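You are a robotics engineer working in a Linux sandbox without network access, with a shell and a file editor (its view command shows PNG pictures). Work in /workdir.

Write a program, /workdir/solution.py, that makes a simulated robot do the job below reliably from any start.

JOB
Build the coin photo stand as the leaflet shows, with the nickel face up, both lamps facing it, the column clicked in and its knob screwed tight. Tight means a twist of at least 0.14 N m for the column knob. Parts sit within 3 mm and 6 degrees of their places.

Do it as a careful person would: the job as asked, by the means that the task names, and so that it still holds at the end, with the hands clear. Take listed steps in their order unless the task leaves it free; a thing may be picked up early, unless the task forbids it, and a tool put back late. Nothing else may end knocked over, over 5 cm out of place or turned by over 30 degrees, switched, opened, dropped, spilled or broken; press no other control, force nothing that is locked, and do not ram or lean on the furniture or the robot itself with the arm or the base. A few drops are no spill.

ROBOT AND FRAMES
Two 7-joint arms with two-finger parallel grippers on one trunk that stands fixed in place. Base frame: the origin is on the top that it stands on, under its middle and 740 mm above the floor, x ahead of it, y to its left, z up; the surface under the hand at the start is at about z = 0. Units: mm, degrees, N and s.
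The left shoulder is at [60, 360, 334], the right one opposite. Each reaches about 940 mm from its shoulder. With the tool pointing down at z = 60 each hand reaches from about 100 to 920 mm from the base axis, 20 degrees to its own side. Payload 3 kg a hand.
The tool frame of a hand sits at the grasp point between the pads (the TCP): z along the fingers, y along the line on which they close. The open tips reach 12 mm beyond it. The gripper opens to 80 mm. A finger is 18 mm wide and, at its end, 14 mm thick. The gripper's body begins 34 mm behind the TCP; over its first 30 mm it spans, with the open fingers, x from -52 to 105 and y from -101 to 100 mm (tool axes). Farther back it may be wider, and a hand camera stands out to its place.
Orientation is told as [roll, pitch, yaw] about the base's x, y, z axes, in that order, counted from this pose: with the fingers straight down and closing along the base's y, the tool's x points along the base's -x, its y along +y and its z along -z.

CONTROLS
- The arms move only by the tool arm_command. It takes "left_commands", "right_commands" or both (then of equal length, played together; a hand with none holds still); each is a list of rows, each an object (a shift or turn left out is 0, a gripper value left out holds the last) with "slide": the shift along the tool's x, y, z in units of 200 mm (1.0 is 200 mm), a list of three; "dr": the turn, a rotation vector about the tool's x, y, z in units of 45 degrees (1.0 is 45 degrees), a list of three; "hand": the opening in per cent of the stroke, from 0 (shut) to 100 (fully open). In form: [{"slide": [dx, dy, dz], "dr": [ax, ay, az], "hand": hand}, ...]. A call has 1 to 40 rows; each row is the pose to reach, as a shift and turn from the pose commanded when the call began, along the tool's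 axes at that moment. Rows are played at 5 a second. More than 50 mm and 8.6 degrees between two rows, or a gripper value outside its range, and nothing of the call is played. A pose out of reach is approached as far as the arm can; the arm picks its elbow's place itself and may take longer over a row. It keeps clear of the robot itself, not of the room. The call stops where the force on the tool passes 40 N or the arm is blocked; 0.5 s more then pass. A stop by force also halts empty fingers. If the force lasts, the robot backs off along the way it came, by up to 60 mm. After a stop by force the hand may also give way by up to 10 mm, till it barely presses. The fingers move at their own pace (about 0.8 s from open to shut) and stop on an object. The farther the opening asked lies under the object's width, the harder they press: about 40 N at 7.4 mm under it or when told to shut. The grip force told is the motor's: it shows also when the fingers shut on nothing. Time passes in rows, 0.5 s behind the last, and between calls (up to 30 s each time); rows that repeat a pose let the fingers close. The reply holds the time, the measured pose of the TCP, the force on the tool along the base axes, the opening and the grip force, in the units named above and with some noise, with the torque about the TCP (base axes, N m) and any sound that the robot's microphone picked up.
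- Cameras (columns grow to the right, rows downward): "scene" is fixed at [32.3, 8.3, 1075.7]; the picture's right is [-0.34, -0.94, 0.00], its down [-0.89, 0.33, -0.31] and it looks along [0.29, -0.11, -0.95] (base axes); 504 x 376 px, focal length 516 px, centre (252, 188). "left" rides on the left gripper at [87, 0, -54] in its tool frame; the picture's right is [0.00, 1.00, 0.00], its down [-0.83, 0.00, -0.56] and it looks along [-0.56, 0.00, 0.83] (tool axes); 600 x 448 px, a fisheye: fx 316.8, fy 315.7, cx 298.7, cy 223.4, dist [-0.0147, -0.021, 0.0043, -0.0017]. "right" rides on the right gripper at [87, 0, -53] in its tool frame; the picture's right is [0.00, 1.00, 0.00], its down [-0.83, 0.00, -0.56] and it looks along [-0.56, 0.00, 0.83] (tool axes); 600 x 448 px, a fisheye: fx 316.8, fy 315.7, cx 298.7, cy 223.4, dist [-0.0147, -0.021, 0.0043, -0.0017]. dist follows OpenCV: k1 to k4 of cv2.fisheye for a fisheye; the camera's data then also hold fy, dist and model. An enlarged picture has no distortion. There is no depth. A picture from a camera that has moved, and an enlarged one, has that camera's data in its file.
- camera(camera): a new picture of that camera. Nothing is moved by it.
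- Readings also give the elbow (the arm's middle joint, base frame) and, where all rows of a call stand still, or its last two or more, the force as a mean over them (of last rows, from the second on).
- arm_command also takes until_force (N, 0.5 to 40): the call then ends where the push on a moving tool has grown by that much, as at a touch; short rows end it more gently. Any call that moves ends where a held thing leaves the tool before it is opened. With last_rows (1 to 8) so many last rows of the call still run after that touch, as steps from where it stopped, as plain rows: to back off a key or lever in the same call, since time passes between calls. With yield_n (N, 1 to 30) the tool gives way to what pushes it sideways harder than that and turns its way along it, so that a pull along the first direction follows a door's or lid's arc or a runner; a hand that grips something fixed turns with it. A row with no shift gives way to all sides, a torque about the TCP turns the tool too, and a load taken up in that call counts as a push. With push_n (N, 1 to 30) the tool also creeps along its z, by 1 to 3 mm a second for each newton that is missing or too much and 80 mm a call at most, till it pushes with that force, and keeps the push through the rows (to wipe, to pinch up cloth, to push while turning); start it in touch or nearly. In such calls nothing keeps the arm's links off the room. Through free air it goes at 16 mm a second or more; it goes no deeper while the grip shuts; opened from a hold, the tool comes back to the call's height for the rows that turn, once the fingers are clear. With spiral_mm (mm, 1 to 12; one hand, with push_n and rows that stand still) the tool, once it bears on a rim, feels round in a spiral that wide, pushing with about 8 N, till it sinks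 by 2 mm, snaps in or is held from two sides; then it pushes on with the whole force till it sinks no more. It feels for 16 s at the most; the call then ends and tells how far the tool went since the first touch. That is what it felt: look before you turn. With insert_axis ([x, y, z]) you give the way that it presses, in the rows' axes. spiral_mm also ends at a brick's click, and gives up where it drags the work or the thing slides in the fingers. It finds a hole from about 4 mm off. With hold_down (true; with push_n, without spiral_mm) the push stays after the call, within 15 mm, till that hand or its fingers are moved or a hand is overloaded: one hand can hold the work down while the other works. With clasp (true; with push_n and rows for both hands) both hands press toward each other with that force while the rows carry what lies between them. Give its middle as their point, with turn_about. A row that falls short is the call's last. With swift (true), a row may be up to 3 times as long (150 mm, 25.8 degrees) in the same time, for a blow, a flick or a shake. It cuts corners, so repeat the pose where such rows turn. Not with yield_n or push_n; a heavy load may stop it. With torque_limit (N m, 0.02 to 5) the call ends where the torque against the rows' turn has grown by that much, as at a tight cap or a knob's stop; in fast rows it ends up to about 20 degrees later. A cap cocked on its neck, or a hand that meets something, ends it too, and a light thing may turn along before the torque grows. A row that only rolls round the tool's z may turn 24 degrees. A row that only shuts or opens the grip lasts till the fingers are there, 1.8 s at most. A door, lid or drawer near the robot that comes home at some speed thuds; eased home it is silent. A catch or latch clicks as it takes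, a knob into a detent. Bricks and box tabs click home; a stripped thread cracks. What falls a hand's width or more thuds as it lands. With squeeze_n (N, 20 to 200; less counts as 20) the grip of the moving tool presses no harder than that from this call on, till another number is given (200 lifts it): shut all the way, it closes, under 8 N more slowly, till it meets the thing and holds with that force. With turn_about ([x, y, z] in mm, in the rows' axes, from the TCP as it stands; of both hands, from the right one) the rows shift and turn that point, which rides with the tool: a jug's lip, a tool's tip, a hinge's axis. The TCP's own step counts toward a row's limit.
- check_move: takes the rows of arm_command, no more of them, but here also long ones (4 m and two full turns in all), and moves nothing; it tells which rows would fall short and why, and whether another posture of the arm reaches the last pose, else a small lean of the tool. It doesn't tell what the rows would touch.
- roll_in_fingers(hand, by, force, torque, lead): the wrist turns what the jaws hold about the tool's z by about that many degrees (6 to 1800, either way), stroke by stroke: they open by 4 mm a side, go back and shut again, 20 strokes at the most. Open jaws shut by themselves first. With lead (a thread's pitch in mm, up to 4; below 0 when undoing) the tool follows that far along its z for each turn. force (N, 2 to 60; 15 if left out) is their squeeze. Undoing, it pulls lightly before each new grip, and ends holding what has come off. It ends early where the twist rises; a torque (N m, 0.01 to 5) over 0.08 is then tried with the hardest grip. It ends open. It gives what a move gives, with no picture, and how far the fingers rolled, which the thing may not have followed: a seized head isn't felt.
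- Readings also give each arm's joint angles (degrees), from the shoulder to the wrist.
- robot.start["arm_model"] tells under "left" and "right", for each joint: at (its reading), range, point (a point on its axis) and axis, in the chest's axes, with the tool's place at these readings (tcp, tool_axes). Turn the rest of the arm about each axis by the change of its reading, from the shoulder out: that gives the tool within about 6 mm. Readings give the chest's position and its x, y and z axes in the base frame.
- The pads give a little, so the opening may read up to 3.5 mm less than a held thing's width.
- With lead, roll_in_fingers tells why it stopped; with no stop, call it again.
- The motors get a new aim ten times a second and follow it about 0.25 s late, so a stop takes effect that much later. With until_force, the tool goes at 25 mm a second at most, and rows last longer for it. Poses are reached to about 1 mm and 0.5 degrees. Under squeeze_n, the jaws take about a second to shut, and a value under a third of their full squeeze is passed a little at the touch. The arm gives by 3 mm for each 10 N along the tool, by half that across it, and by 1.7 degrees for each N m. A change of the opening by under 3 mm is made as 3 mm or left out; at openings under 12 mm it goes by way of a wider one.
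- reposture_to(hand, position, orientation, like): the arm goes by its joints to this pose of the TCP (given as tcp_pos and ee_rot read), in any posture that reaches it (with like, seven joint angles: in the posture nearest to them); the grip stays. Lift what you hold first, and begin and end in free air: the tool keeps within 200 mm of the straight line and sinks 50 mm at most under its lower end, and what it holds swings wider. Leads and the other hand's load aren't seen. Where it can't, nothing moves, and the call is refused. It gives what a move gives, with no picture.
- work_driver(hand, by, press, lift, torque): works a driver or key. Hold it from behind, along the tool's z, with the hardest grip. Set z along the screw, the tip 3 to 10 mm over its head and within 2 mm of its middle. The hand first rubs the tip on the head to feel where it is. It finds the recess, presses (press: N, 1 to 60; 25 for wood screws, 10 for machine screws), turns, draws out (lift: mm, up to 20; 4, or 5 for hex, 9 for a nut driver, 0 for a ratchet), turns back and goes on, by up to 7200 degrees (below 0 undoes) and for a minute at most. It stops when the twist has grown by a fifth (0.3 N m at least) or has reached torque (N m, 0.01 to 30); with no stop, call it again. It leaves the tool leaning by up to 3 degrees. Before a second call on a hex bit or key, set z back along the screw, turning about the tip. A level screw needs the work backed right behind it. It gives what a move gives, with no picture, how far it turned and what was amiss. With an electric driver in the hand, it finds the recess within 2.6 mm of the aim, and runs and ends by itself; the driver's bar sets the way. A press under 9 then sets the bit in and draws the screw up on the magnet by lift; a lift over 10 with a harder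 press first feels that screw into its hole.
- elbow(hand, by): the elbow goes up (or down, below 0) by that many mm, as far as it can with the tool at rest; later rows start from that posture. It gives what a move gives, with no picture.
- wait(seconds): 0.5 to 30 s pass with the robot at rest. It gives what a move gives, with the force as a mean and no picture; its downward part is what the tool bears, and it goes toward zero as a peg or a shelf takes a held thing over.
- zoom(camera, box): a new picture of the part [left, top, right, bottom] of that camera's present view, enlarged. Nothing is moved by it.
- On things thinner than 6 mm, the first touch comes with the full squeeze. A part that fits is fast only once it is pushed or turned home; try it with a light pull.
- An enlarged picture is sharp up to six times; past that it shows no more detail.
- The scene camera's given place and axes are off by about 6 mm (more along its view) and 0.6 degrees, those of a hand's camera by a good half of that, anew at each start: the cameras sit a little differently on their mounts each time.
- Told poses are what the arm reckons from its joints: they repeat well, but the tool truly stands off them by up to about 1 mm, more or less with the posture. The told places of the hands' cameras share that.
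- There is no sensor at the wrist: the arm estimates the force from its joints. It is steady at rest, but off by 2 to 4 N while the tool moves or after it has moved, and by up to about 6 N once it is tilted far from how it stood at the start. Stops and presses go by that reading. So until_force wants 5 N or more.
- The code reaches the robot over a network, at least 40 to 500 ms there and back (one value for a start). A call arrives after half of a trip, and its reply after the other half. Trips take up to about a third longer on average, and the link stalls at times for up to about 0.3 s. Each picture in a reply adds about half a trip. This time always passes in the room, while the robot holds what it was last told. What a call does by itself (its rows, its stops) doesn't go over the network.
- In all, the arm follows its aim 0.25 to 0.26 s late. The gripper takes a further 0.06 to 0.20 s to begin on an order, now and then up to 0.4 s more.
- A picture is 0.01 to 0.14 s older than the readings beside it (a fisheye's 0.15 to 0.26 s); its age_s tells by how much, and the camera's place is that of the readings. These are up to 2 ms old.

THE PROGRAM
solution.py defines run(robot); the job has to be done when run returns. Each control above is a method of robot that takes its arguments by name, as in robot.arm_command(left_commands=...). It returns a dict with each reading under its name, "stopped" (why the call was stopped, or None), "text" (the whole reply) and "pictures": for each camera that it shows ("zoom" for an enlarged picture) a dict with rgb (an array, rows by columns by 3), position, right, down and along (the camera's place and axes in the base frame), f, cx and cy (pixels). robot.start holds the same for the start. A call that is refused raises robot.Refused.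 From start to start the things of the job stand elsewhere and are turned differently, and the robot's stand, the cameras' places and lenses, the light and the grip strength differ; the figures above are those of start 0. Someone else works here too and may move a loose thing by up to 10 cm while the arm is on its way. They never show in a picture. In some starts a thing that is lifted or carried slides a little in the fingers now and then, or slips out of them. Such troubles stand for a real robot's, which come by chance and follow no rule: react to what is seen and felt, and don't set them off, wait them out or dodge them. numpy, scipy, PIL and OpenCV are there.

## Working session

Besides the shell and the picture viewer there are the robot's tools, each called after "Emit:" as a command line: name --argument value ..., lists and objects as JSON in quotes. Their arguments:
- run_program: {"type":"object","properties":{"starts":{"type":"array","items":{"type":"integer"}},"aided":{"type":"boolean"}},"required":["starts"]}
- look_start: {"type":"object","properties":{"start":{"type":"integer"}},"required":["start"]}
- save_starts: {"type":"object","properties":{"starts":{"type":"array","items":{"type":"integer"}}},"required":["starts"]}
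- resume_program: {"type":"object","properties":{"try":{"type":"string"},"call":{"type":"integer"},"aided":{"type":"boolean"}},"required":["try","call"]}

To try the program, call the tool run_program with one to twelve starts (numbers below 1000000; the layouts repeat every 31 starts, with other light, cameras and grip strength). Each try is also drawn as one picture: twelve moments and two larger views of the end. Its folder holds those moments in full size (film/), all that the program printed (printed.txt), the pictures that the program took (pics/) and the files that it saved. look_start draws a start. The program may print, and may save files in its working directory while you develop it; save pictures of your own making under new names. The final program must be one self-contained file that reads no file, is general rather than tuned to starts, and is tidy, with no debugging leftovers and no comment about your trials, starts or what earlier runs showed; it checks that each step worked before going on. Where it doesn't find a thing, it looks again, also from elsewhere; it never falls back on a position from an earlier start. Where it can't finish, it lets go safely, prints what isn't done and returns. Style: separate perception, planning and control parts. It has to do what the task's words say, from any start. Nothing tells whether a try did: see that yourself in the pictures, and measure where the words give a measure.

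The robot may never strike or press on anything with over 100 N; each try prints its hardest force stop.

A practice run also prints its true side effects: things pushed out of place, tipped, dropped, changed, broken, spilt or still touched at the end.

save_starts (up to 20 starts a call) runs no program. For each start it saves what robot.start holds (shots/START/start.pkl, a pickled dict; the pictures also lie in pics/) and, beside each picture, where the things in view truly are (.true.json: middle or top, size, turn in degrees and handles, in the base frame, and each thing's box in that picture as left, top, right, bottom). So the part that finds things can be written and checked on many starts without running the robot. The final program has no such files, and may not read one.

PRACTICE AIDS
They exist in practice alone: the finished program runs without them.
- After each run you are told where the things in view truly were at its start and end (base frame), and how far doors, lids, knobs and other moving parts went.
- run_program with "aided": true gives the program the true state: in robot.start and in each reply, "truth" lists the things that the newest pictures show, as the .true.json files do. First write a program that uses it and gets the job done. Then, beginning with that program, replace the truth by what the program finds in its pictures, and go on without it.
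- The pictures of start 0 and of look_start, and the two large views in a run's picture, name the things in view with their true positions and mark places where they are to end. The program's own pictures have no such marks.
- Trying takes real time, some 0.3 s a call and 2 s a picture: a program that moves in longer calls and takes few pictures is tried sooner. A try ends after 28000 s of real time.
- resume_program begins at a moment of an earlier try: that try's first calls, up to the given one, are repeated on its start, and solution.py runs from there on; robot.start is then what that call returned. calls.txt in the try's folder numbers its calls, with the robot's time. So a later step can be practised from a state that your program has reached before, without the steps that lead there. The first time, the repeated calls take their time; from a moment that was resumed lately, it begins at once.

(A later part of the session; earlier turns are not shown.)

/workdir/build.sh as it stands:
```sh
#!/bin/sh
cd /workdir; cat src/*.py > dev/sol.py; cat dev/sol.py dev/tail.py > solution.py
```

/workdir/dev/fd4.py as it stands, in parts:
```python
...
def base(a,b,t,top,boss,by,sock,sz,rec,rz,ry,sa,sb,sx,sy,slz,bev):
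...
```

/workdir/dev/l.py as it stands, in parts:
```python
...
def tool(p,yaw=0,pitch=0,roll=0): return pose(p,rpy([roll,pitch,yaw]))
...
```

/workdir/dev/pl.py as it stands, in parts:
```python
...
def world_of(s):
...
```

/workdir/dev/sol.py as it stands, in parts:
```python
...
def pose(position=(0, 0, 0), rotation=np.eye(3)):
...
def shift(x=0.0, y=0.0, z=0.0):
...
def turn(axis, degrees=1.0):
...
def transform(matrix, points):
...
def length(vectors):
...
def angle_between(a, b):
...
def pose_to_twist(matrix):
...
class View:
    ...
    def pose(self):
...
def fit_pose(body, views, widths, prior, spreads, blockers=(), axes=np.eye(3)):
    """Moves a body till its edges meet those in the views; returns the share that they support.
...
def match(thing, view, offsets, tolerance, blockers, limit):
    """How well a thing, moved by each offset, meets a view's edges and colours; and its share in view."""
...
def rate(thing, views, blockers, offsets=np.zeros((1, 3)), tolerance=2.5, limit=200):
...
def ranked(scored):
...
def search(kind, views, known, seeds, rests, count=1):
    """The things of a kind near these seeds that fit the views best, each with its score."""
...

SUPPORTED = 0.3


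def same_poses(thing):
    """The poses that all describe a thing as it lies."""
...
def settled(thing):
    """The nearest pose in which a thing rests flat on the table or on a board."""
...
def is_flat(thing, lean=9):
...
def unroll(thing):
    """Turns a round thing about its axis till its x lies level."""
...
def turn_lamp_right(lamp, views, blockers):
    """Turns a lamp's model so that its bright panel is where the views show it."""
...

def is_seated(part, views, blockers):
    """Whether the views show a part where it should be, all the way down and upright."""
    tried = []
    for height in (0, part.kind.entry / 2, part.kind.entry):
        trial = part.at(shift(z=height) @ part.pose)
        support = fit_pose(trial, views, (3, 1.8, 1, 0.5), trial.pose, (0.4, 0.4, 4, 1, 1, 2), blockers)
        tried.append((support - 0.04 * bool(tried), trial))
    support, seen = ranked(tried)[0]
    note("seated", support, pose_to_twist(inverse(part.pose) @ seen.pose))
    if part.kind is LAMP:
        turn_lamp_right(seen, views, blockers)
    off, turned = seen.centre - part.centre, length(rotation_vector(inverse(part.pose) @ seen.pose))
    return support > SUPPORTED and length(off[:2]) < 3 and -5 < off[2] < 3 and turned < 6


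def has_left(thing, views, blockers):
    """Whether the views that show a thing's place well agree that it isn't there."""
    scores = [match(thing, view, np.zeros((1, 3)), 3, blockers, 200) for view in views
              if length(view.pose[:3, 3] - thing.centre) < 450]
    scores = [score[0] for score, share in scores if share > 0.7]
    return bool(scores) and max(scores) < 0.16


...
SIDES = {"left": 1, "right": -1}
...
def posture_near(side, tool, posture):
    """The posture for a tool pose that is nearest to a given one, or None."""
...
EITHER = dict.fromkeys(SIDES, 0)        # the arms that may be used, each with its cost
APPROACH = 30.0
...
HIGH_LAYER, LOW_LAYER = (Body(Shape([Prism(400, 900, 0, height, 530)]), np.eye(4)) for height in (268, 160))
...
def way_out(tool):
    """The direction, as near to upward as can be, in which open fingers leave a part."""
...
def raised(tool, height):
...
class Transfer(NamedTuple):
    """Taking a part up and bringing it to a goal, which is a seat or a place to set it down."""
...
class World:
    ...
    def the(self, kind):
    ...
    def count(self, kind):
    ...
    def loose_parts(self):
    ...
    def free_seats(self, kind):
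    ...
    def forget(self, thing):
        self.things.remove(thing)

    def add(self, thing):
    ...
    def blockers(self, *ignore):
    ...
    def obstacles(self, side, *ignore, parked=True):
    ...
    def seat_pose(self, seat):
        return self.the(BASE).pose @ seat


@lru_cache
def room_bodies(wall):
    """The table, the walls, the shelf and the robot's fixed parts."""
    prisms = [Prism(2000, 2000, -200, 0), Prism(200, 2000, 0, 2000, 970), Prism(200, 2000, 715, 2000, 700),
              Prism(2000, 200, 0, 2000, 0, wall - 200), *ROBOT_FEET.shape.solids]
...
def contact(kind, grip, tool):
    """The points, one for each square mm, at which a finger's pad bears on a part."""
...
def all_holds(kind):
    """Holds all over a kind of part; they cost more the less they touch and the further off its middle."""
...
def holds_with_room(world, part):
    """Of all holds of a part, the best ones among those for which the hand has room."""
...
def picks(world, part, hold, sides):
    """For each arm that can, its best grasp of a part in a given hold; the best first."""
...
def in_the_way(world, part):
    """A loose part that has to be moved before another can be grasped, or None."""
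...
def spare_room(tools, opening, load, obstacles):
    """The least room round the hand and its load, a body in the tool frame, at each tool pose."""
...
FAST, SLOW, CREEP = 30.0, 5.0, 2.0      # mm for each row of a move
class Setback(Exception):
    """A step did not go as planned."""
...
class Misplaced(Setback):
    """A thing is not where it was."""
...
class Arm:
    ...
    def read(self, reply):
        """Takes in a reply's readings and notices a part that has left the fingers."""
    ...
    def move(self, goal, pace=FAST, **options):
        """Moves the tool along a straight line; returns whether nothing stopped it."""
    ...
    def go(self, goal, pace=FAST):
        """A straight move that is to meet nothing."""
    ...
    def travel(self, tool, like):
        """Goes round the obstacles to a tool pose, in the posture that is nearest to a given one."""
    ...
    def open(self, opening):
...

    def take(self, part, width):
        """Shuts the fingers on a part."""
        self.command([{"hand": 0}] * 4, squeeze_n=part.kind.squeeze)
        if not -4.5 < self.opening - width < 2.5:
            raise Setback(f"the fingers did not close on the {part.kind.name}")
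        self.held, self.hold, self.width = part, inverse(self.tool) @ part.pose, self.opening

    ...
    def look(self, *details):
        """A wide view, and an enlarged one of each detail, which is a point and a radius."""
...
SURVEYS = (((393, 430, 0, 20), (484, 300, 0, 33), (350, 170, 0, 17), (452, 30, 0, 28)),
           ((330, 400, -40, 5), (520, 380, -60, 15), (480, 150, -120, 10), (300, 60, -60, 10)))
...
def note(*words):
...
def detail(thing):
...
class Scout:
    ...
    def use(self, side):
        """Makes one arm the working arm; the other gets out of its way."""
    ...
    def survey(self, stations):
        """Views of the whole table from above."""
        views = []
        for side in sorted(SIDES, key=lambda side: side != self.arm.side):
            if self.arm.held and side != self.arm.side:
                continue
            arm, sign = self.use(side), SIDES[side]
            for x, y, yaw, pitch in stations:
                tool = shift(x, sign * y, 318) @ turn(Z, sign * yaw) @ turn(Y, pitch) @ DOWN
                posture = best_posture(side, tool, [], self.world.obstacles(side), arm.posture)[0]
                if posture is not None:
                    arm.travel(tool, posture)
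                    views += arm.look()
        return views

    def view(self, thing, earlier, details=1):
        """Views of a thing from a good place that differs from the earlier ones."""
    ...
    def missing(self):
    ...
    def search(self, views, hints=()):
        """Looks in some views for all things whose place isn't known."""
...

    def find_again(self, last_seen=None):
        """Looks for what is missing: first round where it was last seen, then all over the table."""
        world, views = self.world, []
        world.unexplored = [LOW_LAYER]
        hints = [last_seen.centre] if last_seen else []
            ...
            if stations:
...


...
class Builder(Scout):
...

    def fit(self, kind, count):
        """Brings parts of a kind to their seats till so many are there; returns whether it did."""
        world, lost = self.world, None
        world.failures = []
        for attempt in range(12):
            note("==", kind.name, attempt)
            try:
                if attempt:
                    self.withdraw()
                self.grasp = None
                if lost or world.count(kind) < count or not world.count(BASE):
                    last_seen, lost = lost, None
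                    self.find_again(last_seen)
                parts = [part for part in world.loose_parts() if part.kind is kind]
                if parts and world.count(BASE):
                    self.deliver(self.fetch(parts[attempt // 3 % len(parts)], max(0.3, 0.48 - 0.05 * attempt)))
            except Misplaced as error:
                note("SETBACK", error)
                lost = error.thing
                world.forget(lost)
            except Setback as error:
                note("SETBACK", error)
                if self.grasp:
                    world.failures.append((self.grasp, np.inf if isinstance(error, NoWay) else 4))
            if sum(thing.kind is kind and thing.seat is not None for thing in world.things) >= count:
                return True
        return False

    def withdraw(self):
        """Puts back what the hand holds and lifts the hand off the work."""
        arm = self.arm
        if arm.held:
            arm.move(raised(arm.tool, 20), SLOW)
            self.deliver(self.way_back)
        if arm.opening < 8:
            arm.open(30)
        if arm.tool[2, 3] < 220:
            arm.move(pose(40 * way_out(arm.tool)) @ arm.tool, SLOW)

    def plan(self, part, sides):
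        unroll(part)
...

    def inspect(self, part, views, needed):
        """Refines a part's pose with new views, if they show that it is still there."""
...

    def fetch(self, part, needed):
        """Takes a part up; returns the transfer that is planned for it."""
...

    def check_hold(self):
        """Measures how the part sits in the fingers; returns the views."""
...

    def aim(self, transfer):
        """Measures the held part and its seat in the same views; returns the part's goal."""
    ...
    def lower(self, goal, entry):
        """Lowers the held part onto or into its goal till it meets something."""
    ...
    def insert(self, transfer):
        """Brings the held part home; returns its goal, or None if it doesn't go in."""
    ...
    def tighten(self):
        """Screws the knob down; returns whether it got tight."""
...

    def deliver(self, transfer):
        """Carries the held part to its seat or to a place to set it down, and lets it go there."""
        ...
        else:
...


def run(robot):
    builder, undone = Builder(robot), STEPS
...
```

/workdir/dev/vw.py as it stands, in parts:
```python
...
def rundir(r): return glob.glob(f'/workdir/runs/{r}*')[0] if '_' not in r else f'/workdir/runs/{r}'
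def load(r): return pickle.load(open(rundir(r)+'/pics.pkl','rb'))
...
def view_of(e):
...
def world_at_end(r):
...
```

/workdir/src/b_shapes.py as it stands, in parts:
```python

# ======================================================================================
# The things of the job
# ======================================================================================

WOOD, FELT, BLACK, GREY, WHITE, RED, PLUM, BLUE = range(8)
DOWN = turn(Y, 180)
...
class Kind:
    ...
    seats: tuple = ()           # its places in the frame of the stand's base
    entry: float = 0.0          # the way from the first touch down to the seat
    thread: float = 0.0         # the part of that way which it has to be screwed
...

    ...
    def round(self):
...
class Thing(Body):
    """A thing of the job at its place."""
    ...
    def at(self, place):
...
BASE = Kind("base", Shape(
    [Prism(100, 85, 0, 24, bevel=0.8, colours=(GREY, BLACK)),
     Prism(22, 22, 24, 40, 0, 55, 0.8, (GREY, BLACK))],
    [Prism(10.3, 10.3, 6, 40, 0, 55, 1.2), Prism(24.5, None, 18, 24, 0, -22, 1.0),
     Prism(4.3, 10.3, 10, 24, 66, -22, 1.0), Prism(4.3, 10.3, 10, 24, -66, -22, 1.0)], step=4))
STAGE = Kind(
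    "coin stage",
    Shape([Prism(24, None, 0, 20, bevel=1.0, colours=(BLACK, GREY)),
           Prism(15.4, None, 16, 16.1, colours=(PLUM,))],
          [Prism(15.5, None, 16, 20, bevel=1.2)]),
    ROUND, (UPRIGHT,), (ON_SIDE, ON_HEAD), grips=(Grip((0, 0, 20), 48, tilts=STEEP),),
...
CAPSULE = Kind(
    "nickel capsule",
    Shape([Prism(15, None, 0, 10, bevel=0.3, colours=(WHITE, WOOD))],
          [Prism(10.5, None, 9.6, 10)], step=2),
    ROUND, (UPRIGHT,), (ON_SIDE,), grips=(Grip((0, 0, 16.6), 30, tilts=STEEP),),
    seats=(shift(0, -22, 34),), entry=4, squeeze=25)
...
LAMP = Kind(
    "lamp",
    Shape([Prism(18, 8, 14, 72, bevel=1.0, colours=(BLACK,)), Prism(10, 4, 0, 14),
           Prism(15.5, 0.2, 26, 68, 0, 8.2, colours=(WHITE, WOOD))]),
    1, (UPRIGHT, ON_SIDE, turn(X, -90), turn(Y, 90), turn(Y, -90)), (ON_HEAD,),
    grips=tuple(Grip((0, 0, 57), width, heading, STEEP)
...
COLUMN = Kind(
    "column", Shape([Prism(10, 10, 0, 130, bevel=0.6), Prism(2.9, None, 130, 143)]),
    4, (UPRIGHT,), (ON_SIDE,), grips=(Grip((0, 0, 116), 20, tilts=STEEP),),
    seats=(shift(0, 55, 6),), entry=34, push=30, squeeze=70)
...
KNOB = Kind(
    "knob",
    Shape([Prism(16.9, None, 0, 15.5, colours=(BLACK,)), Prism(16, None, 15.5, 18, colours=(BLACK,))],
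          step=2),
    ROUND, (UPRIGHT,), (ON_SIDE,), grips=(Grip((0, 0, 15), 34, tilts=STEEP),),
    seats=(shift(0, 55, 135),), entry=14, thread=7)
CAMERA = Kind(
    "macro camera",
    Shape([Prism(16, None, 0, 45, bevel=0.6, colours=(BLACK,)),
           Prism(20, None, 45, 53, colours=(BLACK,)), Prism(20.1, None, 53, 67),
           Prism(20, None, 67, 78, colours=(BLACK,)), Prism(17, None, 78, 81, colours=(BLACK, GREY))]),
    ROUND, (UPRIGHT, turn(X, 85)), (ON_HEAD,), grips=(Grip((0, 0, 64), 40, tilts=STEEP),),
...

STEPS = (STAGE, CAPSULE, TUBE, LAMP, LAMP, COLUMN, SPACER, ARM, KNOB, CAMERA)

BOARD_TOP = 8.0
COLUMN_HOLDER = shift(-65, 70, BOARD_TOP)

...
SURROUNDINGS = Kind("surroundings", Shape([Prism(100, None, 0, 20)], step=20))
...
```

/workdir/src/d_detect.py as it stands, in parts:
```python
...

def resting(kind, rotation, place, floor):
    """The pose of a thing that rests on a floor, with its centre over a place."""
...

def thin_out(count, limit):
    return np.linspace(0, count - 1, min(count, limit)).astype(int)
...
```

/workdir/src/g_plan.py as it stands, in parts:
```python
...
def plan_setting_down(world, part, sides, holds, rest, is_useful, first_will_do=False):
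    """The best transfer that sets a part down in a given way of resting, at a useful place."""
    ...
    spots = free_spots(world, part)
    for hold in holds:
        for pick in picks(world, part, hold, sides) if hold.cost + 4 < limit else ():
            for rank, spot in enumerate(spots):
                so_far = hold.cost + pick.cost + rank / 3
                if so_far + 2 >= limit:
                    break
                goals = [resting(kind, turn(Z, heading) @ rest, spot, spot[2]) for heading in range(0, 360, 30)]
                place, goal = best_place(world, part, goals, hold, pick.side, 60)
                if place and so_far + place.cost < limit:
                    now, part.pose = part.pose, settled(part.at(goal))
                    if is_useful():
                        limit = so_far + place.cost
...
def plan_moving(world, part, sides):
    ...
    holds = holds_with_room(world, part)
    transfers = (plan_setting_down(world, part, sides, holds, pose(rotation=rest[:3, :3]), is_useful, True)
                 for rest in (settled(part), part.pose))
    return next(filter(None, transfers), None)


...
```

```bash
cd /workdir/dev && export OMP_NUM_THREADS=1 && cat > t5.py <<'E'
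from pl import *
w=world_of(9); p=w.the(CAPSULE); w.forget(w.the(STAGE))
t=time.time(); H=holds_with_room(w,p); print(len(all_holds(CAPSULE)),len(H),time.time()-t)
for hold in H[:60]:
    pk=picks(w,p,hold,EITHER)
    print('%.1f'%hold.cost,angle_between(hold.tool[:3,2],-Z).round(),transform(hold.tool,12*Z),len(contact(CAPSULE,CAPSULE.grips[0],hold.tool)),[(g.side,round(g.cost,1),g.tool[:3,0].round(2)) for g in pk])
E
python3 t5.py
```

```text
496 20 8.55423641204834
2.3 30.0 [4.54 0.   3.14] 91 [('right', np.float64(5.7), array([ 0.96, -0.24, -0.15]))]
2.0 30.0 [4.54 0.   1.71] 101 [('right', np.float64(15.0), array([ 0.87, -0.45, -0.18]))]
2.7 30.0 [4.54 0.   4.57] 78 [('right', np.float64(4.9), array([ 0.96, -0.24, -0.15]))]
1.9 30.0 [4.54 0.   0.28] 104 [('right', np.float64(15.9), array([ 0.87, -0.45, -0.18]))]
3.2 30.0 [8.82 0.   4.57] 66 [('right', np.float64(11.4), array([ 0.96, -0.24, -0.15]))]
2.6 30.0 [8.82 0.   3.14] 79 []
3.3 30.0 [4.54 0.   6.  ] 64 [('right', np.float64(9.7), array([ 0.99, -0.02, -0.14])), ('left', np.float64(12.8), array([ 0.99, -0.02, -0.14]))]
2.4 30.0 [8.82 0.   1.71] 87 []
4.0 30.0 [8.82 0.   6.  ] 53 [('right', np.float64(10.4), array([ 0.96, -0.24, -0.15]))]
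4.1 30.0 [4.54 0.   7.42] 51 [('right', np.float64(8.6), array([ 0.99, -0.02, -0.14])), ('left', np.float64(10.0), array([ 0.89,  0.42, -0.18]))]
3.7 30.0 [0.25 0.   4.57] 57 [('right', np.float64(4.6), array([ 0.96, -0.24, -0.15])), ('left', np.float64(13.4), array([ 0.89,  0.42, -0.18]))]
5.5 30.0 [4.54 0.   8.85] 38 [('right', np.float64(5.7), array([ 0.87, -0.45, -0.18])), ('left', np.float64(8.9), array([ 0.89,  0.42, -0.18]))]
4.8 30.0 [0.25 0.   6.  ] 44 [('right', np.float64(3.8), array([ 0.96, -0.24, -0.15])), ('left', np.float64(9.7), array([ 0.89,  0.42, -0.18]))]
4.9 30.0 [-4.04  0.    3.14] 43 [('right', np.float64(5.1), array([ 0.96, -0.24, -0.15])), ('left', np.float64(12.7), array([ 0.99, -0.02, -0.14]))]
6.6 30.0 [-4.04  0.    4.57] 32 [('right', np.float64(4.3), array([ 0.96, -0.24, -0.15])), ('left', np.float64(9.5), array([ 0.87, -0.45, -0.18]))]
3.2 15.0 [-4.16  0.    1.66] 65 []
3.8 15.0 [-4.16  0.    3.09] 56 []
4.0 30.0 [-4.04  0.    1.71] 52 [('right', np.float64(6.0), array([ 0.96, -0.24, -0.15])), ('left', np.float64(16.8), array([ 0.99, -0.02, -0.14]))]
4.8 15.0 [-4.16  0.    4.52] 44 []
6.6 15.0 [-4.16  0.    5.95] 32 []
```

```bash
cd /workdir && export OMP_NUM_THREADS=1 && python3 - <<'E'
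p='src/g_plan.py'; s=open(p).read()
s=s.replace('''    for hold in holds:
        for pick in picks(world, part, hold, sides) if hold.cost + 4 < limit else ():
            for rank, spot in enumerate(spots):
                so_far = hold.cost + pick.cost + rank / 3
                if so_far + 2 >= limit:
                    break
                goals = [resting(kind, turn(Z, heading) @ rest, spot, spot[2]) for heading in range(0, 360, 30)]
''','''    for hold in holds:
        slants = {tuple(np.round((twin @ hold.tool)[2, :3], 1)): twin for twin in same_poses(part.at(rest))}
        twins = [twin for slant, twin in slants.items() if abs(slant[1]) < 0.15 and slant[2] < 0]
        for pick in picks(world, part, hold, sides) if twins and hold.cost + 4 < limit else ():
            for rank, spot in enumerate(spots):
                so_far = hold.cost + pick.cost + rank / 3
                if so_far + 2 >= limit:
                    break
                goals = [resting(kind, turn(Z, heading) @ twin, spot, spot[2])
                         for heading in range(0, 360, 30) for twin in twins]
''')
s=s.replace('''    transfers = (plan_setting_down(world, part, sides, holds, pose(rotation=rest[:3, :3]), is_useful, True)
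                 for rest in (settled(part), part.pose))
    return next(filter(None, transfers), None)
''','''    return (plan_setting_down(world, part, sides, holds, settled(part), is_useful, True)
            or plan_setting_down(world, part, sides, holds, part.pose, is_useful, True))
''')
open(p,'w').write(s)
p='src/d_detect.py'; s=open(p).read()
print(s[s.index('def resting'):s.index('def thin_out')])
E
./build.sh; cd dev; (python3 pl.py 9 0 1 > o1.txt 2>&1 &) ; timeout 550 python3 pl.py 4 6 3 > o2.txt 2>&1; sleep 10; cat o1.txt o2.txt
```

```text
def resting(kind, rotation, place, floor):
    """The pose of a thing that rests on a floor, with its centre over a place."""
    centre = transform(rotation, kind.shape.centre)
    lowest = transform(rotation, kind.shape.vertices)[:, 2].min()
    return shift(place[0] - centre[0], place[1] - centre[1], floor - lowest) @ rotation



9 39s stag r c3 t0/0 r212 1+1s | caps>[ 568. -340.] r c9 t10/8 r113 34+0s | caps r c3 t0/0 r123 0+0s | tube r c1 t0/0 r112 0+0s | lamp r c2 t0/0 r111 0+0s | lamp l c16 t60/30 r223 0+0s | colu l c2 t0/0 r122 0+0s | spac r c16 t15/75 r223 0+0s | arm l c3 t0/0 r211 0+0s | knob l c4 t0/0 r111 0+0s | came l c1 t0/0 r111 0+0s
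0 15s stag r c3 t0/0 r211 0+0s | caps r c8 t16/0 r132 1+0s | tube l c1 t0/0 r222 0+0s | lamp>[339. 138.] l c10 t0/0 r121 5+0s | lamp l c15 t15/75 r113 0+0s | lamp r c2 t0/0 r211 0+0s | colu l c1 t0/0 r212 0+0s | spac l c4 t0/0 r112 0+0s | arm l c2 t0/0 r112 0+0s | knob>[ 550. -280.] l c14 t45/45 r123 3+0s | knob r c3 t0/0 r213 0+0s | came l c5 t15/15 r311 1+1s
1 8s stag r c3 t0/0 r211 0+1s | caps r c5 t0/0 r112 1+0s | tube r c1 t0/0 r112 0+0s | lamp r c4 t15/15 r112 0+0s | lamp>[550. 320.] l c13 t45/45 r311 2+0s | lamp l c3 t0/0 r111 0+0s | colu r c2 t0/0 r212 0+0s | spac l c15 t15/75 r212 0+1s | arm l c3 t0/0 r112 0+0s | knob l c5 t0/0 r122 0+0s | came l c1 t0/0 r111 0+0s
4 16s stag l c3 t0/0 r211 1+0s | caps r c6 t0/0 r211 1+1s | tube l c1 t0/0 r212 0+0s | lamp l c15 t60/30 r113 0+0s | lamp l c1 t0/0 r111 0+0s | colu l c3 t0/0 r121 0+0s | spac l c4 t0/0 r112 0+0s | arm>[550. 120.] l c19 t45/45 r127 8+2s | arm l c2 t0/0 r113 0+0s | knob r c7 t0/0 r212 0+0s | came r c5 t15/15 r122 1+0s
6 28s stag l c3 t0/0 r211 1+0s | caps r c10 t31/0 r232 2+1s | tube l c1 t0/0 r212 0+0s | lamp>[531. 211.] r c6 t30/30 r531 5+1s | lamp>[532. 149.] l c6 t0/0 r423 2+0s | lamp l c11 t60/30 r223 0+0s | lamp r c6 t15/15 r211 0+0s | colu l c4 t15/15 r511 0+0s | spac r c15 t15/75 r212 0+0s | arm l c4 t0/0 r323 0+1s | knob>[ 470. -240.] r c18 t13/15 r123 11+0s | knob l c4 t0/0 r222 0+1s | came r c6 t15/15 r222 1+0s
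3 15s stag l c3 t0/0 r211 0+0s | caps r c7 t0/0 r222 1+0s | tube l c1 t0/0 r312 0+0s | lamp>[370. 300.] l c12 t15/75 r123 4+0s | lamp r c2 t0/0 r211 0+0s | lamp l c6 t15/15 r222 0+0s | colu l c3 t0/0 r112 0+0s | spac r c10 t30/30 r212 1+0s | arm l c3 t0/0 r312 0+1s | knob>[450. -80.] r c12 t15/15 r223 3+1s | knob l c4 t0/0 r223 0+1s | came r c10 t25/60 r213 1+0s
```

```bash
cd /workdir/dev && export OMP_NUM_THREADS=1 && cat > t6.py <<'E'
from vw import *
import re
def at_seat(kind,goal,views,blockers):
    tried=[]
    for h in np.linspace(0,kind.entry,3+int(kind.entry/20)):
        t=Thing(kind,shift(z=h)@goal)
        s=fit_pose(t,views,(3,1.8,1,.5),t.pose,(.4,.4,4,1,1,2),blockers); tried.append((s-.04*bool(tried),t))
    s,t=ranked(tried)[0]
    return s,rate(t,views[:1],blockers)[0],rate(t,views,blockers)[0],t.pose[2,3]-goal[2,3]
for r in sys.argv[1:]:
    P={e[0]:e for e in load(r)}; L=open(rundir(r)+'/log.txt').read().split('\n'); last=None; i=0
    w=world_at_end(r)
    for l in L:
        m=re.match(r'(\d+) camera',l)
        if m: last=int(m.group(1))
        if '# seated' in l:
            V=[view_of(P[last])[0],view_of(P[last+1])[0]]; th=view_of(P[last])[1]; base=next(t for t in th if t.kind is BASE)
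            k=STEPS[i]; me=min((t for t in th if t.kind is k),key=lambda t:length(t.centre-V[0].tool[:3,3]))
            out='%s: %-14s present %.2f %.2f %.2f %.1f'%(r,k.name,*at_seat(k,me.pose,V,[t.bulk for t in th if t is not me]))
            if i<9:
                k2=STEPS[i+1]; seat=max(k2.seats,key=lambda s:length((base.pose@s)[:3,3]-me.pose[:3,3]))
                out+=' | %-14s absent %.2f %.2f %.2f %.1f'%(k2.name,*at_seat(k2,base.pose@seat,V,[t.bulk for t in th]))
            print(out); i+=1
E
python3 t6.py 017_start12 017_start10 017_start7
```

```text
017_start12: coin stage     present 0.76 0.55 0.36 -0.2 | nickel capsule absent 0.38 0.09 0.12 -4.2
017_start12: nickel capsule present 0.83 0.68 0.77 -0.5 | diffuser tube  absent 0.22 0.10 0.10 4.9
017_start12: diffuser tube  present 0.76 0.36 0.41 -0.4 | lamp           absent 0.14 0.02 0.02 3.5
017_start12: lamp           present 0.80 0.35 0.35 -0.2 | lamp           absent 0.18 0.05 0.05 2.5
017_start12: lamp           present 0.75 0.41 0.37 -0.3 | column         absent 0.06 0.02 0.02 0.0
017_start12: column         present 0.75 0.78 0.84 -1.6 | spacer         absent 0.20 0.02 0.03 101.6
017_start12: spacer         present 0.81 0.84 0.93 -1.6 | camera arm     absent 0.15 0.04 0.04 -3.1
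017_start12: camera arm     present 0.74 0.96 1.02 -2.2 | knob           absent 0.24 0.06 0.07 14.8
017_start12: knob           present 0.67 0.72 0.79 1.7 | macro camera   absent 0.15 0.05 0.05 1.9
017_start12: macro camera   present 0.64 0.65 0.71 -0.9
017_start10: coin stage     present 0.76 0.35 0.31 0.2 | nickel capsule absent 0.45 0.11 0.11 -4.1
017_start10: nickel capsule present 0.82 0.47 0.63 -0.6 | diffuser tube  absent 0.20 0.10 0.10 -1.4
017_start10: diffuser tube  present 0.74 0.43 0.40 -0.2 | lamp           absent 0.13 0.05 0.05 3.8
017_start10: lamp           present 0.82 0.24 0.42 -0.1 | lamp           absent 0.17 0.16 0.16 -7.1
017_start10: lamp           present 0.75 0.55 0.53 -0.4 | column         absent 0.25 0.31 0.31 -3.8
017_start10: column         present 0.70 0.76 0.81 -1.9 | spacer         absent 0.21 0.15 0.16 11.3
017_start10: spacer         present 0.89 0.80 0.90 -1.6 | camera arm     absent 0.18 0.07 0.07 22.3
017_start10: camera arm     present 0.78 0.94 1.01 -1.6 | knob           absent 0.27 0.08 0.09 8.4
017_start10: knob           present 0.68 0.71 0.74 1.2 | macro camera   absent 0.19 0.08 0.08 43.1
017_start10: macro camera   present 0.70 0.64 0.71 -0.7
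017_start7: coin stage     present 0.72 0.74 0.46 0.3 | nickel capsule absent 0.41 0.10 0.12 -3.8
017_start7: nickel capsule present 0.86 0.62 0.46 0.1 | diffuser tube  absent 0.22 0.09 0.09 4.6
017_start7: diffuser tube  present 0.78 0.40 0.34 -0.3 | lamp           absent 0.19 0.10 0.10 11.4
017_start7: lamp           present 0.81 0.63 0.69 -0.1 | lamp           absent 0.05 0.14 0.14 13.9
017_start7: lamp           present 0.74 0.05 0.06 1.8 | column         absent 0.00 0.00 0.00 -0.0
017_start7: column         present 0.69 0.73 0.79 -1.5 | spacer         absent 0.26 0.02 0.04 102.5
017_start7: spacer         present 0.78 0.85 0.95 -0.8 | camera arm     absent 0.25 0.07 0.07 15.0
017_start7: camera arm     present 0.81 0.94 1.00 -2.3 | knob           absent 0.23 0.10 0.10 13.0
017_start7: knob           present 0.69 0.80 0.83 0.6 | macro camera   absent 0.14 0.06 0.06 1.8
017_start7: macro camera   present 0.69 0.68 0.73 -0.3
```

```bash
cd /workdir && export OMP_NUM_THREADS=1 && python3 - <<'E'
p='src/e_track.py'; s=open(p).read()
old=s[s.index('def is_seated('):s.index('def has_left(')]
new='''def find_at_seat(kind, goal, views, blockers):
    """The part that the views show in a seat or on the way down to it, or None."""
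    tried = []
    for height in np.linspace(0, kind.entry, 3 + kind.entry // 20):
        trial = Thing(kind, shift(z=height) @ goal)
        support = fit_pose(trial, views, (3, 1.8, 1, 0.5), trial.pose, (0.4, 0.4, 4, 1, 1, 2), blockers)
        tried.append((support - 0.04 * bool(tried), trial))
    support, part = ranked(tried)[0]
    note("seated", support, pose_to_twist(inverse(goal) @ part.pose))
    if kind is LAMP:
        turn_lamp_right(part, views, blockers)
    return part if support > 0.5 and part.pose[2, 3] > goal[2, 3] - 4 else None


def is_home(part, goal):
    """Whether a part is at its goal, all the way down and turned the right way."""
    off = pose_to_twist(inverse(goal) @ part.pose)
    return length(off[:2]) < 3 and off[2] < 3 and length(off[3:]) < 6


'''
s=s.replace(old,new).replace('''SUPPORTED = 0.3


''','\n').replace('# ======================================================================================\n\n\n\ndef same','# ======================================================================================\n\n\ndef same')
open(p,'w').write(s)

p='src/b_shapes.py'; s=open(p).read()
s=s.replace("    entry: float = 0.0          # the way","    entry: int = 0              # the way")
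open(p,'w').write(s)

p='src/g_plan.py'; s=open(p).read()
s=s.replace('''        return self.the(BASE).pose @ seat
''','''        return self.the(BASE).pose @ seat

    def depth(self, part):
        """How far a loose part reaches down into one of its seats."""
        offsets = [part.pose[:3, 3] - self.seat_pose(seat)[:3, 3] for seat in part.kind.seats]
        return max([0] + [part.kind.entry - z for x, y, z in offsets if np.hypot(x, y) < 6])
''')
open(p,'w').write(s)

p='src/i_task.py'; s=open(p).read()
old=s[s.index('    def find_again('):s.index('# ======================================================================================\n# Control: the job')]
new='''    def search_seats(self, lost):
        """Looks for a lost part in and over the seats that it was near."""
        world, kind = self.world, lost.kind
        for seat in world.free_seats(kind) if world.count(BASE) else ():
            goal, views = Thing(kind, world.seat_pose(seat)), []
            if kind in self.missing() and length((goal.centre - lost.centre)[:2]) < 60:
                for _ in range(2):
                    views += self.view(goal, views)
                part = find_at_seat(kind, goal.pose, views, world.blockers())
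                if part:
                    world.add(part)
                    if is_home(part, goal.pose) and kind not in FASTENED:
                        part.pose, part.seat = goal.pose, seat

    def find_again(self, lost=None):
        """Looks for what is missing: first round where it was last seen, then all over the table."""
        world, views = self.world, []
        world.unexplored = [LOW_LAYER]
        if lost:
            self.search_seats(lost)
        for stations in (None, *SURVEYS)[not lost:]:
            if not self.missing():
                break
            if stations:
                views += self.survey(stations)
            for _ in range(0 if stations else 3):
                views += self.view(Thing(SURROUNDINGS, pose(lost.centre * (1, 1, 0))), views, 0)
            world.things = [thing for thing in world.things if thing.seat is not None
                            or not thing.kind.seats or not has_left(thing, views, world.blockers(thing))]
            self.search(views, [lost.centre] if lost else [])
        world.unexplored = []


'''
s=s.replace(old,new)
s=s.replace('''            if self.arm.held and side != self.arm.side:
                continue
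''','')
old=s[s.index('    def fit(self, kind, count):'):s.index('    def withdraw(self):')]
new='''    def fit(self, kind, count):
        """Brings parts of a kind to their seats till so many are there; returns whether it did."""
        def is_done():
            return len(kind.seats) - len(world.free_seats(kind)) >= count

        world, lost = self.world, None
        world.failures = []
        for attempt in range(12):
            note("==", kind.name, attempt)
            try:
                self.withdraw()
                self.grasp = None
                if lost or world.count(kind) < count or not world.count(BASE):
                    world.forget(lost)
                    last_seen, lost = lost, None
                    self.find_again(last_seen)
                parts = [part for part in world.loose_parts() if part.kind is kind]
                if parts and world.count(BASE) and not is_done():
                    self.handle(parts[attempt // 3 % len(parts)], max(0.3, 0.48 - 0.05 * attempt))
            except Misplaced as error:
                note("SETBACK", error)
                lost = error.thing
            except Setback as error:
                note("SETBACK", error)
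                if self.grasp:
                    world.failures.append((self.grasp, np.inf if isinstance(error, NoWay) else 4))
            if is_done():
                return True
        return False

    def handle(self, part, needed):
        """Takes a part to its seat or nearer to it; if it is shut in, moves its neighbour instead."""
        transfer = self.fetch(part, plan_transfer, needed)
        if transfer is None:
            neighbour = in_the_way(self.world, part)
            transfer = neighbour and self.fetch(neighbour, plan_moving, needed)
        if transfer is None:
            raise Setback(f"there is no way to grasp the {part.kind.name}")
        self.deliver(transfer)

'''
s=s.replace(old,new)
old=s[s.index('    def withdraw(self):'):s.index('    def inspect(')]
new='''    def withdraw(self):
        """After a setback, puts back what the hand holds and lifts the hand off the work."""
        arm = self.arm
        if arm.held:
            arm.move(raised(arm.tool, 20 + self.world.depth(arm.held)), SLOW)
            self.deliver(self.way_back)
        if arm.opening < 8:
            arm.open(30)
        if spare_room(arm.tool[None], arm.opening, None, self.world.obstacles(arm.side)).min() < 12:
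            arm.move(pose(40 * way_out(arm.tool)) @ arm.tool, SLOW)

'''
s=s.replace(old,new)
old=s[s.index('    def fetch(self'):s.index('    def check_hold(')]
new='''    def examine(self, part, needed):
        """Looks at a part from near; from two sides unless it lies flat."""
        seen = []
        for index in range(2):
            views = self.view(part, seen) if index == 0 or not is_flat(part) else []
            if views:
                self.inspect(part, views, needed)
                seen += views
        if part.kind is LAMP:
            turn_lamp_right(part, part.views, self.world.blockers(part))

    def fetch(self, part, planner, needed):
        """Takes a part up; returns the transfer that is planned for it, or None if there is none."""
        def plan(method, cost_of_change):
            unroll(part)
            return method(self.world, part, {side: cost_of_change * (side != self.arm.side) for side in SIDES})

        draft = plan(plan_usual, 1.5)
        if draft:
            self.use(draft.pick.side)
        self.examine(part, needed)
        transfer = plan(planner, 5)
        if transfer:
            note("plan", transfer.pick.side, transfer.cost, "tilts", angle_between(transfer.pick.tool[:3, 2], -Z), angle_between(transfer.place.tool[:3, 2], -Z), "seat" if transfer.seat is not None else transfer.goal[:3, 3])
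            self.pick_up(part, transfer.pick, transfer.hold, needed)
        return transfer

    def pick_up(self, part, pick, hold, needed):
        arm, self.grasp = self.use(pick.side), pick
        approach, rise = inverse(part.pose) @ pick.tool, 30 + self.world.depth(part)
        arm.open(pick.opening)
        arm.travel(pose(APPROACH * way_out(pick.tool)) @ pick.tool, pick.posture)
        self.inspect(part, arm.look(detail(part)), needed)
        tool = part.pose @ approach
        arm.go(pose((APPROACH - 5) * way_out(tool)) @ tool, SLOW)
        if not arm.move(tool, SLOW, until_force=10):
            raise Setback("the fingers met something")
        try:
            arm.take(part, hold.width, tool @ inverse(hold.tool))
        except Setback:
            arm.open(pick.opening + 6)
            raise
        self.way_back, part.views = Transfer(pick, pick, hold, part.pose, None, 0), []
        arm.go(raised(arm.commanded, rise), SLOW)
        arm.go(raised(arm.commanded, 30))

'''
s=s.replace(old,new)
old=s[s.index('    def deliver(self'):s.index('def run(robot)')]
new='''    def confirm(self, part):
        """Whether a part is seen at its place; before it says no, it looks from other sides."""
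        views = self.arm.look(detail(part))
        for look_again in (True, True, False):
            seen = find_at_seat(part.kind, part.pose, views, self.world.blockers(part))
            if seen and is_home(seen, part.pose):
                return True
            views += self.view(part, views) if look_again else []
        return False

    def deliver(self, transfer):
        """Carries the held part to its seat or to a place to set it down, and lets it go there."""
        arm, part, self.grasp = self.arm, self.arm.held, transfer.place
        entry = part.kind.entry if transfer.seat is not None else 0
        like = posture_near(arm.side, raised(transfer.place.tool, entry + 28), transfer.place.posture)
        arm.travel(raised(transfer.goal, entry + 28) @ inverse(arm.hold), like)
        if transfer.seat is None:
            goal = self.aim(transfer)
            self.lower(goal, 0)
        else:
            for _ in range(3):
                goal = self.insert(transfer)
                if goal is not None:
                    break
                arm.go(raised(arm.tool, transfer.goal[2, 3] + entry + 22 - part.pose[2, 3]), SLOW)
            else:
                raise Setback(f"the {part.kind.name} doesn't go in")
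        tight = part.kind is not KNOB or transfer.seat is None or self.tighten()
        arm.open(transfer.place.opening)
        part.pose = settled(part.at(goal)) if transfer.seat is None else goal
        arm.go(pose(25 * way_out(arm.tool)) @ arm.tool, SLOW)
        arm.go(pose(30 * way_out(arm.tool)) @ arm.commanded)
        if transfer.seat is not None:
            if not (tight and self.confirm(part)):
                raise Misplaced(part)
            part.seat = transfer.seat


'''
s=s.replace(old,new)
open(p,'w').write(s)

p='src/h_control.py'; s=open(p).read()
s=s.replace('''    def take(self, part, width):
        """Shuts the fingers on a part."""''','''    def take(self, part, width, place):
        """Shuts the fingers on a part, which that brings to a given pose."""''')
s=s.replace('''        self.held, self.hold, self.width = part, inverse(self.tool) @ part.pose, self.opening''','''        self.held, self.hold, self.width, part.pose = part, inverse(self.tool) @ place, self.opening, place''')
open(p,'w').write(s)
p='src/b_shapes.py'; s=open(p).read()
s=s.replace('''KNOB, CAMERA)

BOARD_TOP''','''KNOB, CAMERA)
FASTENED = (COLUMN, KNOB)       # these have to be clicked in or screwed down

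BOARD_TOP''')
open(p,'w').write(s)
p='src/g_plan.py'; s=open(p).read()
s=s.replace('''        self.things.remove(thing)
''','''        self.things = [other for other in self.things if other is not thing]
''')
open(p,'w').write(s)
E
./build.sh; python3 -m pyflakes dev/sol.py 2>&1 | head; grep -n "laid_flat\|is_seated\|SUPPORTED\|transfer.grip" src/*.py
```

```text
python3.13: No module named pyflakes
```

Emit:
run_program --starts '[9,4,6,13,5,11,3,1,2,0,14,15]'

```text
start 9: the simulator could not run this start; take another

start 4: the simulator could not run this start; take another

start 6: the program did not end by itself; ended at 50 s after 39 calls; force stops 0; side effects: none; picture: runs/020_start6/film.png
truly, at the start (base frame, mm): photo stand base middle [304.0, -153.0, 20.0], turned 160.0 degrees; coin stage middle [250.0, 12.0, 18.0], turned -44.0 degrees; nickel capsule middle [221.0, 149.0, 11.0], turned -37.0 degrees; diffuser tube middle [349.0, 87.0, 28.0], turned 140.0 degrees; plug-in lamp middle [277.0, 240.0, 36.0], turned -146.0 degrees; plug-in lamp middle [518.0, 132.0, 18.0], turned 151.0 degrees; height spacer middle [455.0, -278.0, 16.0], turned -46.0 degrees; camera arm middle [297.0, -354.0, 18.0], turned 60.0 degrees; macro camera middle [329.0, -500.0, 49.0], turned 20.0 degrees; square column middle [412.0, -375.0, 80.0], turned -93.0 degrees; column knob middle [211.0, -479.0, 17.0], turned 62.0 degrees; photo stand leaflet middle [627.0, -149.0, 133.0], turned -77.0 degrees; camera parts board middle [339.0, -437.0, 14.0], turned -93.0 degrees; stage parts board middle [335.0, 95.0, 11.0], turned -90.0 degrees
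truly, at the end (base frame, mm): photo stand base middle [304.0, -153.0, 20.0], turned 160.0 degrees; coin stage middle [250.0, 12.0, 18.0], turned -44.0 degrees; nickel capsule middle [221.0, 149.0, 11.0], turned -37.0 degrees; diffuser tube middle [349.0, 87.0, 28.0], turned 140.0 degrees; plug-in lamp middle [277.0, 240.0, 36.0], turned -146.0 degrees; plug-in lamp middle [518.0, 132.0, 18.0], turned 151.0 degrees; height spacer middle [455.0, -278.0, 16.0], turned -46.0 degrees; camera arm middle [297.0, -354.0, 18.0], turned 60.0 degrees; macro camera middle [329.0, -500.0, 49.0], turned 20.0 degrees; square column middle [412.0, -375.0, 80.0], turned -93.0 degrees; column knob middle [211.0, -479.0, 17.0], turned 62.0 degrees; photo stand leaflet middle [627.0, -149.0, 133.0], turned -77.0 degrees; stage parts board middle [335.0, 95.0, 11.0], turned -90.0 degrees

start 13: the simulator could not run this start; take another

start 5: the simulator could not run this start; take another

start 11: the simulator could not run this start; take another

start 3: the simulator could not run this start; take another

start 1: the simulator could not run this start; take another

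start 2: the simulator could not run this start; take another

start 0: the program did not end by itself; ended at 51 s after 40 calls; force stops 0; side effects: none; picture: runs/020_start0/film.png
truly, at the start (base frame, mm): photo stand base middle [362.0, -76.0, 20.0], turned -87.0 degrees; coin stage middle [228.0, 153.0, 18.0], turned 175.0 degrees; nickel capsule middle [299.0, 314.0, 9.0], turned -93.0 degrees; diffuser tube middle [404.0, 166.0, 28.0], turned -100.0 degrees; plug-in lamp middle [228.0, 292.0, 44.0], turned 4.0 degrees; plug-in lamp middle [493.0, 266.0, 18.0], turned -126.0 degrees; height spacer middle [431.0, -261.0, 46.0], turned -142.0 degrees; camera arm middle [238.0, -264.0, 18.0], turned -75.0 degrees; macro camera middle [326.0, -432.0, 49.0], turned 90.0 degrees; square column middle [386.0, -262.0, 80.0], turned -89.0 degrees; column knob middle [258.0, -388.0, 18.0], turned -123.0 degrees; photo stand leaflet middle [609.0, 52.0, 133.0], turned -98.0 degrees; camera parts board middle [318.0, -329.0, 14.0], turned -89.0 degrees; stage parts board middle [335.0, 195.0, 11.0], turned -90.0 degrees
truly, at the end (base frame, mm): photo stand base middle [362.0, -76.0, 20.0], turned -87.0 degrees; coin stage middle [228.0, 153.0, 18.0], turned 175.0 degrees; nickel capsule middle [299.0, 314.0, 9.0], turned -93.0 degrees; diffuser tube middle [404.0, 166.0, 28.0], turned -100.0 degrees; plug-in lamp middle [228.0, 292.0, 44.0], turned 4.0 degrees; plug-in lamp middle [493.0, 266.0, 18.0], turned -126.0 degrees; height spacer middle [431.0, -261.0, 46.0], turned -142.0 degrees; camera arm middle [238.0, -264.0, 18.0], turned -75.0 degrees; macro camera middle [326.0, -432.0, 49.0], turned 90.0 degrees; square column middle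 [386.0, -262.0, 80.0], turned -89.0 degrees; column knob middle [258.0, -388.0, 18.0], turned -123.0 degrees; photo stand leaflet middle [609.0, 52.0, 133.0], turned -98.0 degrees; stage parts board middle [335.0, 195.0, 11.0], turned -90.0 degrees

start 14: the program did not end by itself; ended at 49 s after 39 calls; force stops 0; side effects: none; picture: runs/020_start14/film.png
truly, at the start (base frame, mm): photo stand base middle [373.0, 33.0, 20.0], turned 92.0 degrees; coin stage middle [296.0, 255.0, 18.0], turned 56.0 degrees; nickel capsule middle [233.0, 429.0, 5.0], turned 75.0 degrees; diffuser tube middle [396.0, 225.0, 28.0], turned 43.0 degrees; plug-in lamp middle [340.0, 379.0, 44.0], turned 176.0 degrees; plug-in lamp middle [434.0, 387.0, 44.0], turned -12.0 degrees; height spacer middle [509.0, -205.0, 16.0], turned -47.0 degrees; camera arm middle [233.0, -140.0, 18.0], turned -95.0 degrees; macro camera middle [339.0, -409.0, 19.0], turned 150.0 degrees; square column middle [405.0, -155.0, 80.0], turned -90.0 degrees; column knob middle [249.0, -292.0, 18.0], turned -56.0 degrees; photo stand leaflet middle [612.0, 109.0, 133.0], turned -90.0 degrees; stage parts board middle [335.0, 295.0, 11.0], turned -90.0 degrees; camera parts board middle [335.0, -220.0, 14.0], turned -90.0 degrees
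truly, at the end (base frame, mm): photo stand base middle [373.0, 33.0, 20.0], turned 92.0 degrees; coin stage middle [296.0, 255.0, 18.0], turned 56.0 degrees; nickel capsule middle [233.0, 429.0, 5.0], turned 75.0 degrees; diffuser tube middle [396.0, 225.0, 28.0], turned 43.0 degrees; plug-in lamp middle [340.0, 379.0, 44.0], turned 176.0 degrees; plug-in lamp middle [434.0, 387.0, 44.0], turned -12.0 degrees; height spacer middle [509.0, -205.0, 16.0], turned -47.0 degrees; camera arm middle [233.0, -140.0, 18.0], turned -95.0 degrees; macro camera middle [339.0, -409.0, 19.0], turned 150.0 degrees; square column middle [405.0, -155.0, 80.0], turned -90.0 degrees; column knob middle [249.0, -292.0, 18.0], turned -56.0 degrees; photo stand leaflet middle [612.0, 109.0, 133.0], turned -90.0 degrees; camera parts board middle [335.0, -220.0, 14.0], turned -90.0 degrees; coin sorter leaflet middle [679.0, 110.0, 893.0], turned -90.0 degrees

start 15: the simulator could not run this start; take another
```

```bash
cd /workdir; ls -d runs/020*; for d in runs/020*; do echo $d $(ls $d); done; cat runs/020_start6/printed.txt; tail -3 runs/020_start6/log.txt | cut -c1-200; tail -3 runs/020_start6/calls.txt | cut -c1-200; free -m; cat /sys/fs/cgroup/memory.events /sys/fs/cgroup/memory.max /sys/fs/cgroup/memory.peak 2>/dev/null; df -h /workdir /tmp; du -sh runs; ps aux --sort=-rss | head -5 | cut -c1-200
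```

```text
runs/020_start0
runs/020_start1
runs/020_start11
runs/020_start13
runs/020_start14
runs/020_start15
runs/020_start2
runs/020_start3
runs/020_start4
runs/020_start5
runs/020_start6
runs/020_start9
runs/020_start0 calls.txt film film.png log.txt pics printed.txt solution.py
runs/020_start1 log.txt pics printed.txt solution.py
runs/020_start11 log.txt pics printed.txt solution.py
runs/020_start13 log.txt pics printed.txt solution.py
runs/020_start14 calls.txt film film.png log.txt pics printed.txt solution.py
runs/020_start15 log.txt pics printed.txt solution.py
runs/020_start2 log.txt pics printed.txt solution.py
runs/020_start3 log.txt pics printed.txt solution.py
runs/020_start4 log.txt pics printed.txt solution.py
runs/020_start5 log.txt pics printed.txt solution.py
runs/020_start6 calls.txt film film.png log.txt pics printed.txt solution.py
runs/020_start9 log.txt pics printed.txt solution.py
   # found leaflet 0.61 [ 599.81 -155.89  132.78] [0.44 0.1  0.89]
   # found stage parts board 0.83 [334.24  92.69   9.81] [-0.  0.  1.]
   # found camera parts board 0.6 [ 338.55 -439.38   12.67] [-0. -0.  1.]
37 49.0 s reposture_to
38 50.2 s wait
39 50.4 s camera
               total        used        free      shared  buff/cache   available
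Mem:            3984         306        3749          13         105        3678
Swap:              0           0           0
Filesystem      Size  Used Avail Use% Mounted on
/dev/vda        252G  3.5G   78G   5% /
/dev/vda        252G  3.5G   78G   5% /
2.1G	runs
USER       PID %CPU %MEM    VSZ   RSS TTY      STAT START   TIME COMMAND
root         1  0.4  0.3  66068 13712 ?        S<Ll Jan01   1:27 /process_api --firecracker-init --addr 0.0.0.0:2024 --max-ws-buffer-size 32768 --block-local-connections --log-vsock-port 5002 --contro
agent     5506  0.0  0.1   7112  4224 ?        R    03:44   0:00 ps aux --sort=-rss
agent     5508  0.0  0.0   7696  3412 ?        S    03:44   0:00 cut -c1-200
```

```bash
cd /workdir; for d in runs/020*; do echo $d $(wc -l < $d/log.txt) "$(tail -1 $d/log.txt | cut -c1-100)" "$(cat $d/printed.txt | head -c 200)" $(stat -c %y $d/log.txt | cut -c12-19) $(stat -c %y $d/solution.py | cut -c12-19); done; dmesg 2>/dev/null | tail -5; grep -h "real time" runs/017*/log.txt
```

```text
runs/020_start0 34    # found stage parts board 0.83 [336.53 193.82   9.65] [-0. -0.  1.]  03:02:58 03:01:57
runs/020_start1 43    # found lamp 0.69 [206.07 301.09  35.97] [ 0.01 -0.02  1.  ]  03:44:16 03:02:06
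runs/020_start11 42    # found lamp 0.5 [392.52 360.17  17.83] [-0.11  0.99 -0.  ]  03:44:13 03:02:06
runs/020_start13 46    # found lamp 0.49 [331.95 373.16  41.15] [-0.01  0.02  1.  ]  03:44:25 03:02:16
runs/020_start14 33    # found stage parts board 0.76 [334.5  293.28   9.95] [-0.  0.  1.]  03:02:56 03:01:57
runs/020_start15 45    # found lamp 0.68 [309.41 344.32  43.73] [ 0. -0.  1.]  03:44:23 03:02:17
runs/020_start2 44    # found lamp 0.43 [232.58 471.95  16.92] [-0.48  0.88 -0.01]  03:44:11 03:01:57
runs/020_start3 45    # found lamp 0.6 [309.4  182.23  44.07] [-0. -0.  1.]  03:44:23 03:02:15
runs/020_start4 44    # found lamp 0.62 [426.65 145.32  43.89] [ 0.   -0.02  1.  ]  03:44:24 03:02:06
runs/020_start5 45    # found lamp 0.66 [227.86 354.74  43.55] [ 0.01 -0.    1.  ]  03:44:25 03:02:16
runs/020_start6 34    # found camera parts board 0.6 [ 338.55 -439.38   12.67] [-0. -0.  1.]  03:03:25 03:01:57
runs/020_start9 37    # found spacer 0.89 [ 500.34 -232.87   14.78] [0.96 0.28 0.  ]  03:03:50 03:02:06
   # real time 1617.07 cpu 178.68
   # real time 967.8 cpu 160.81
   # real time 1253.57 cpu 91.26
   # real time 703.18 cpu 144.04
   # real time 1086.12 cpu 74.87
   # real time 590.8 cpu 121.18
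```

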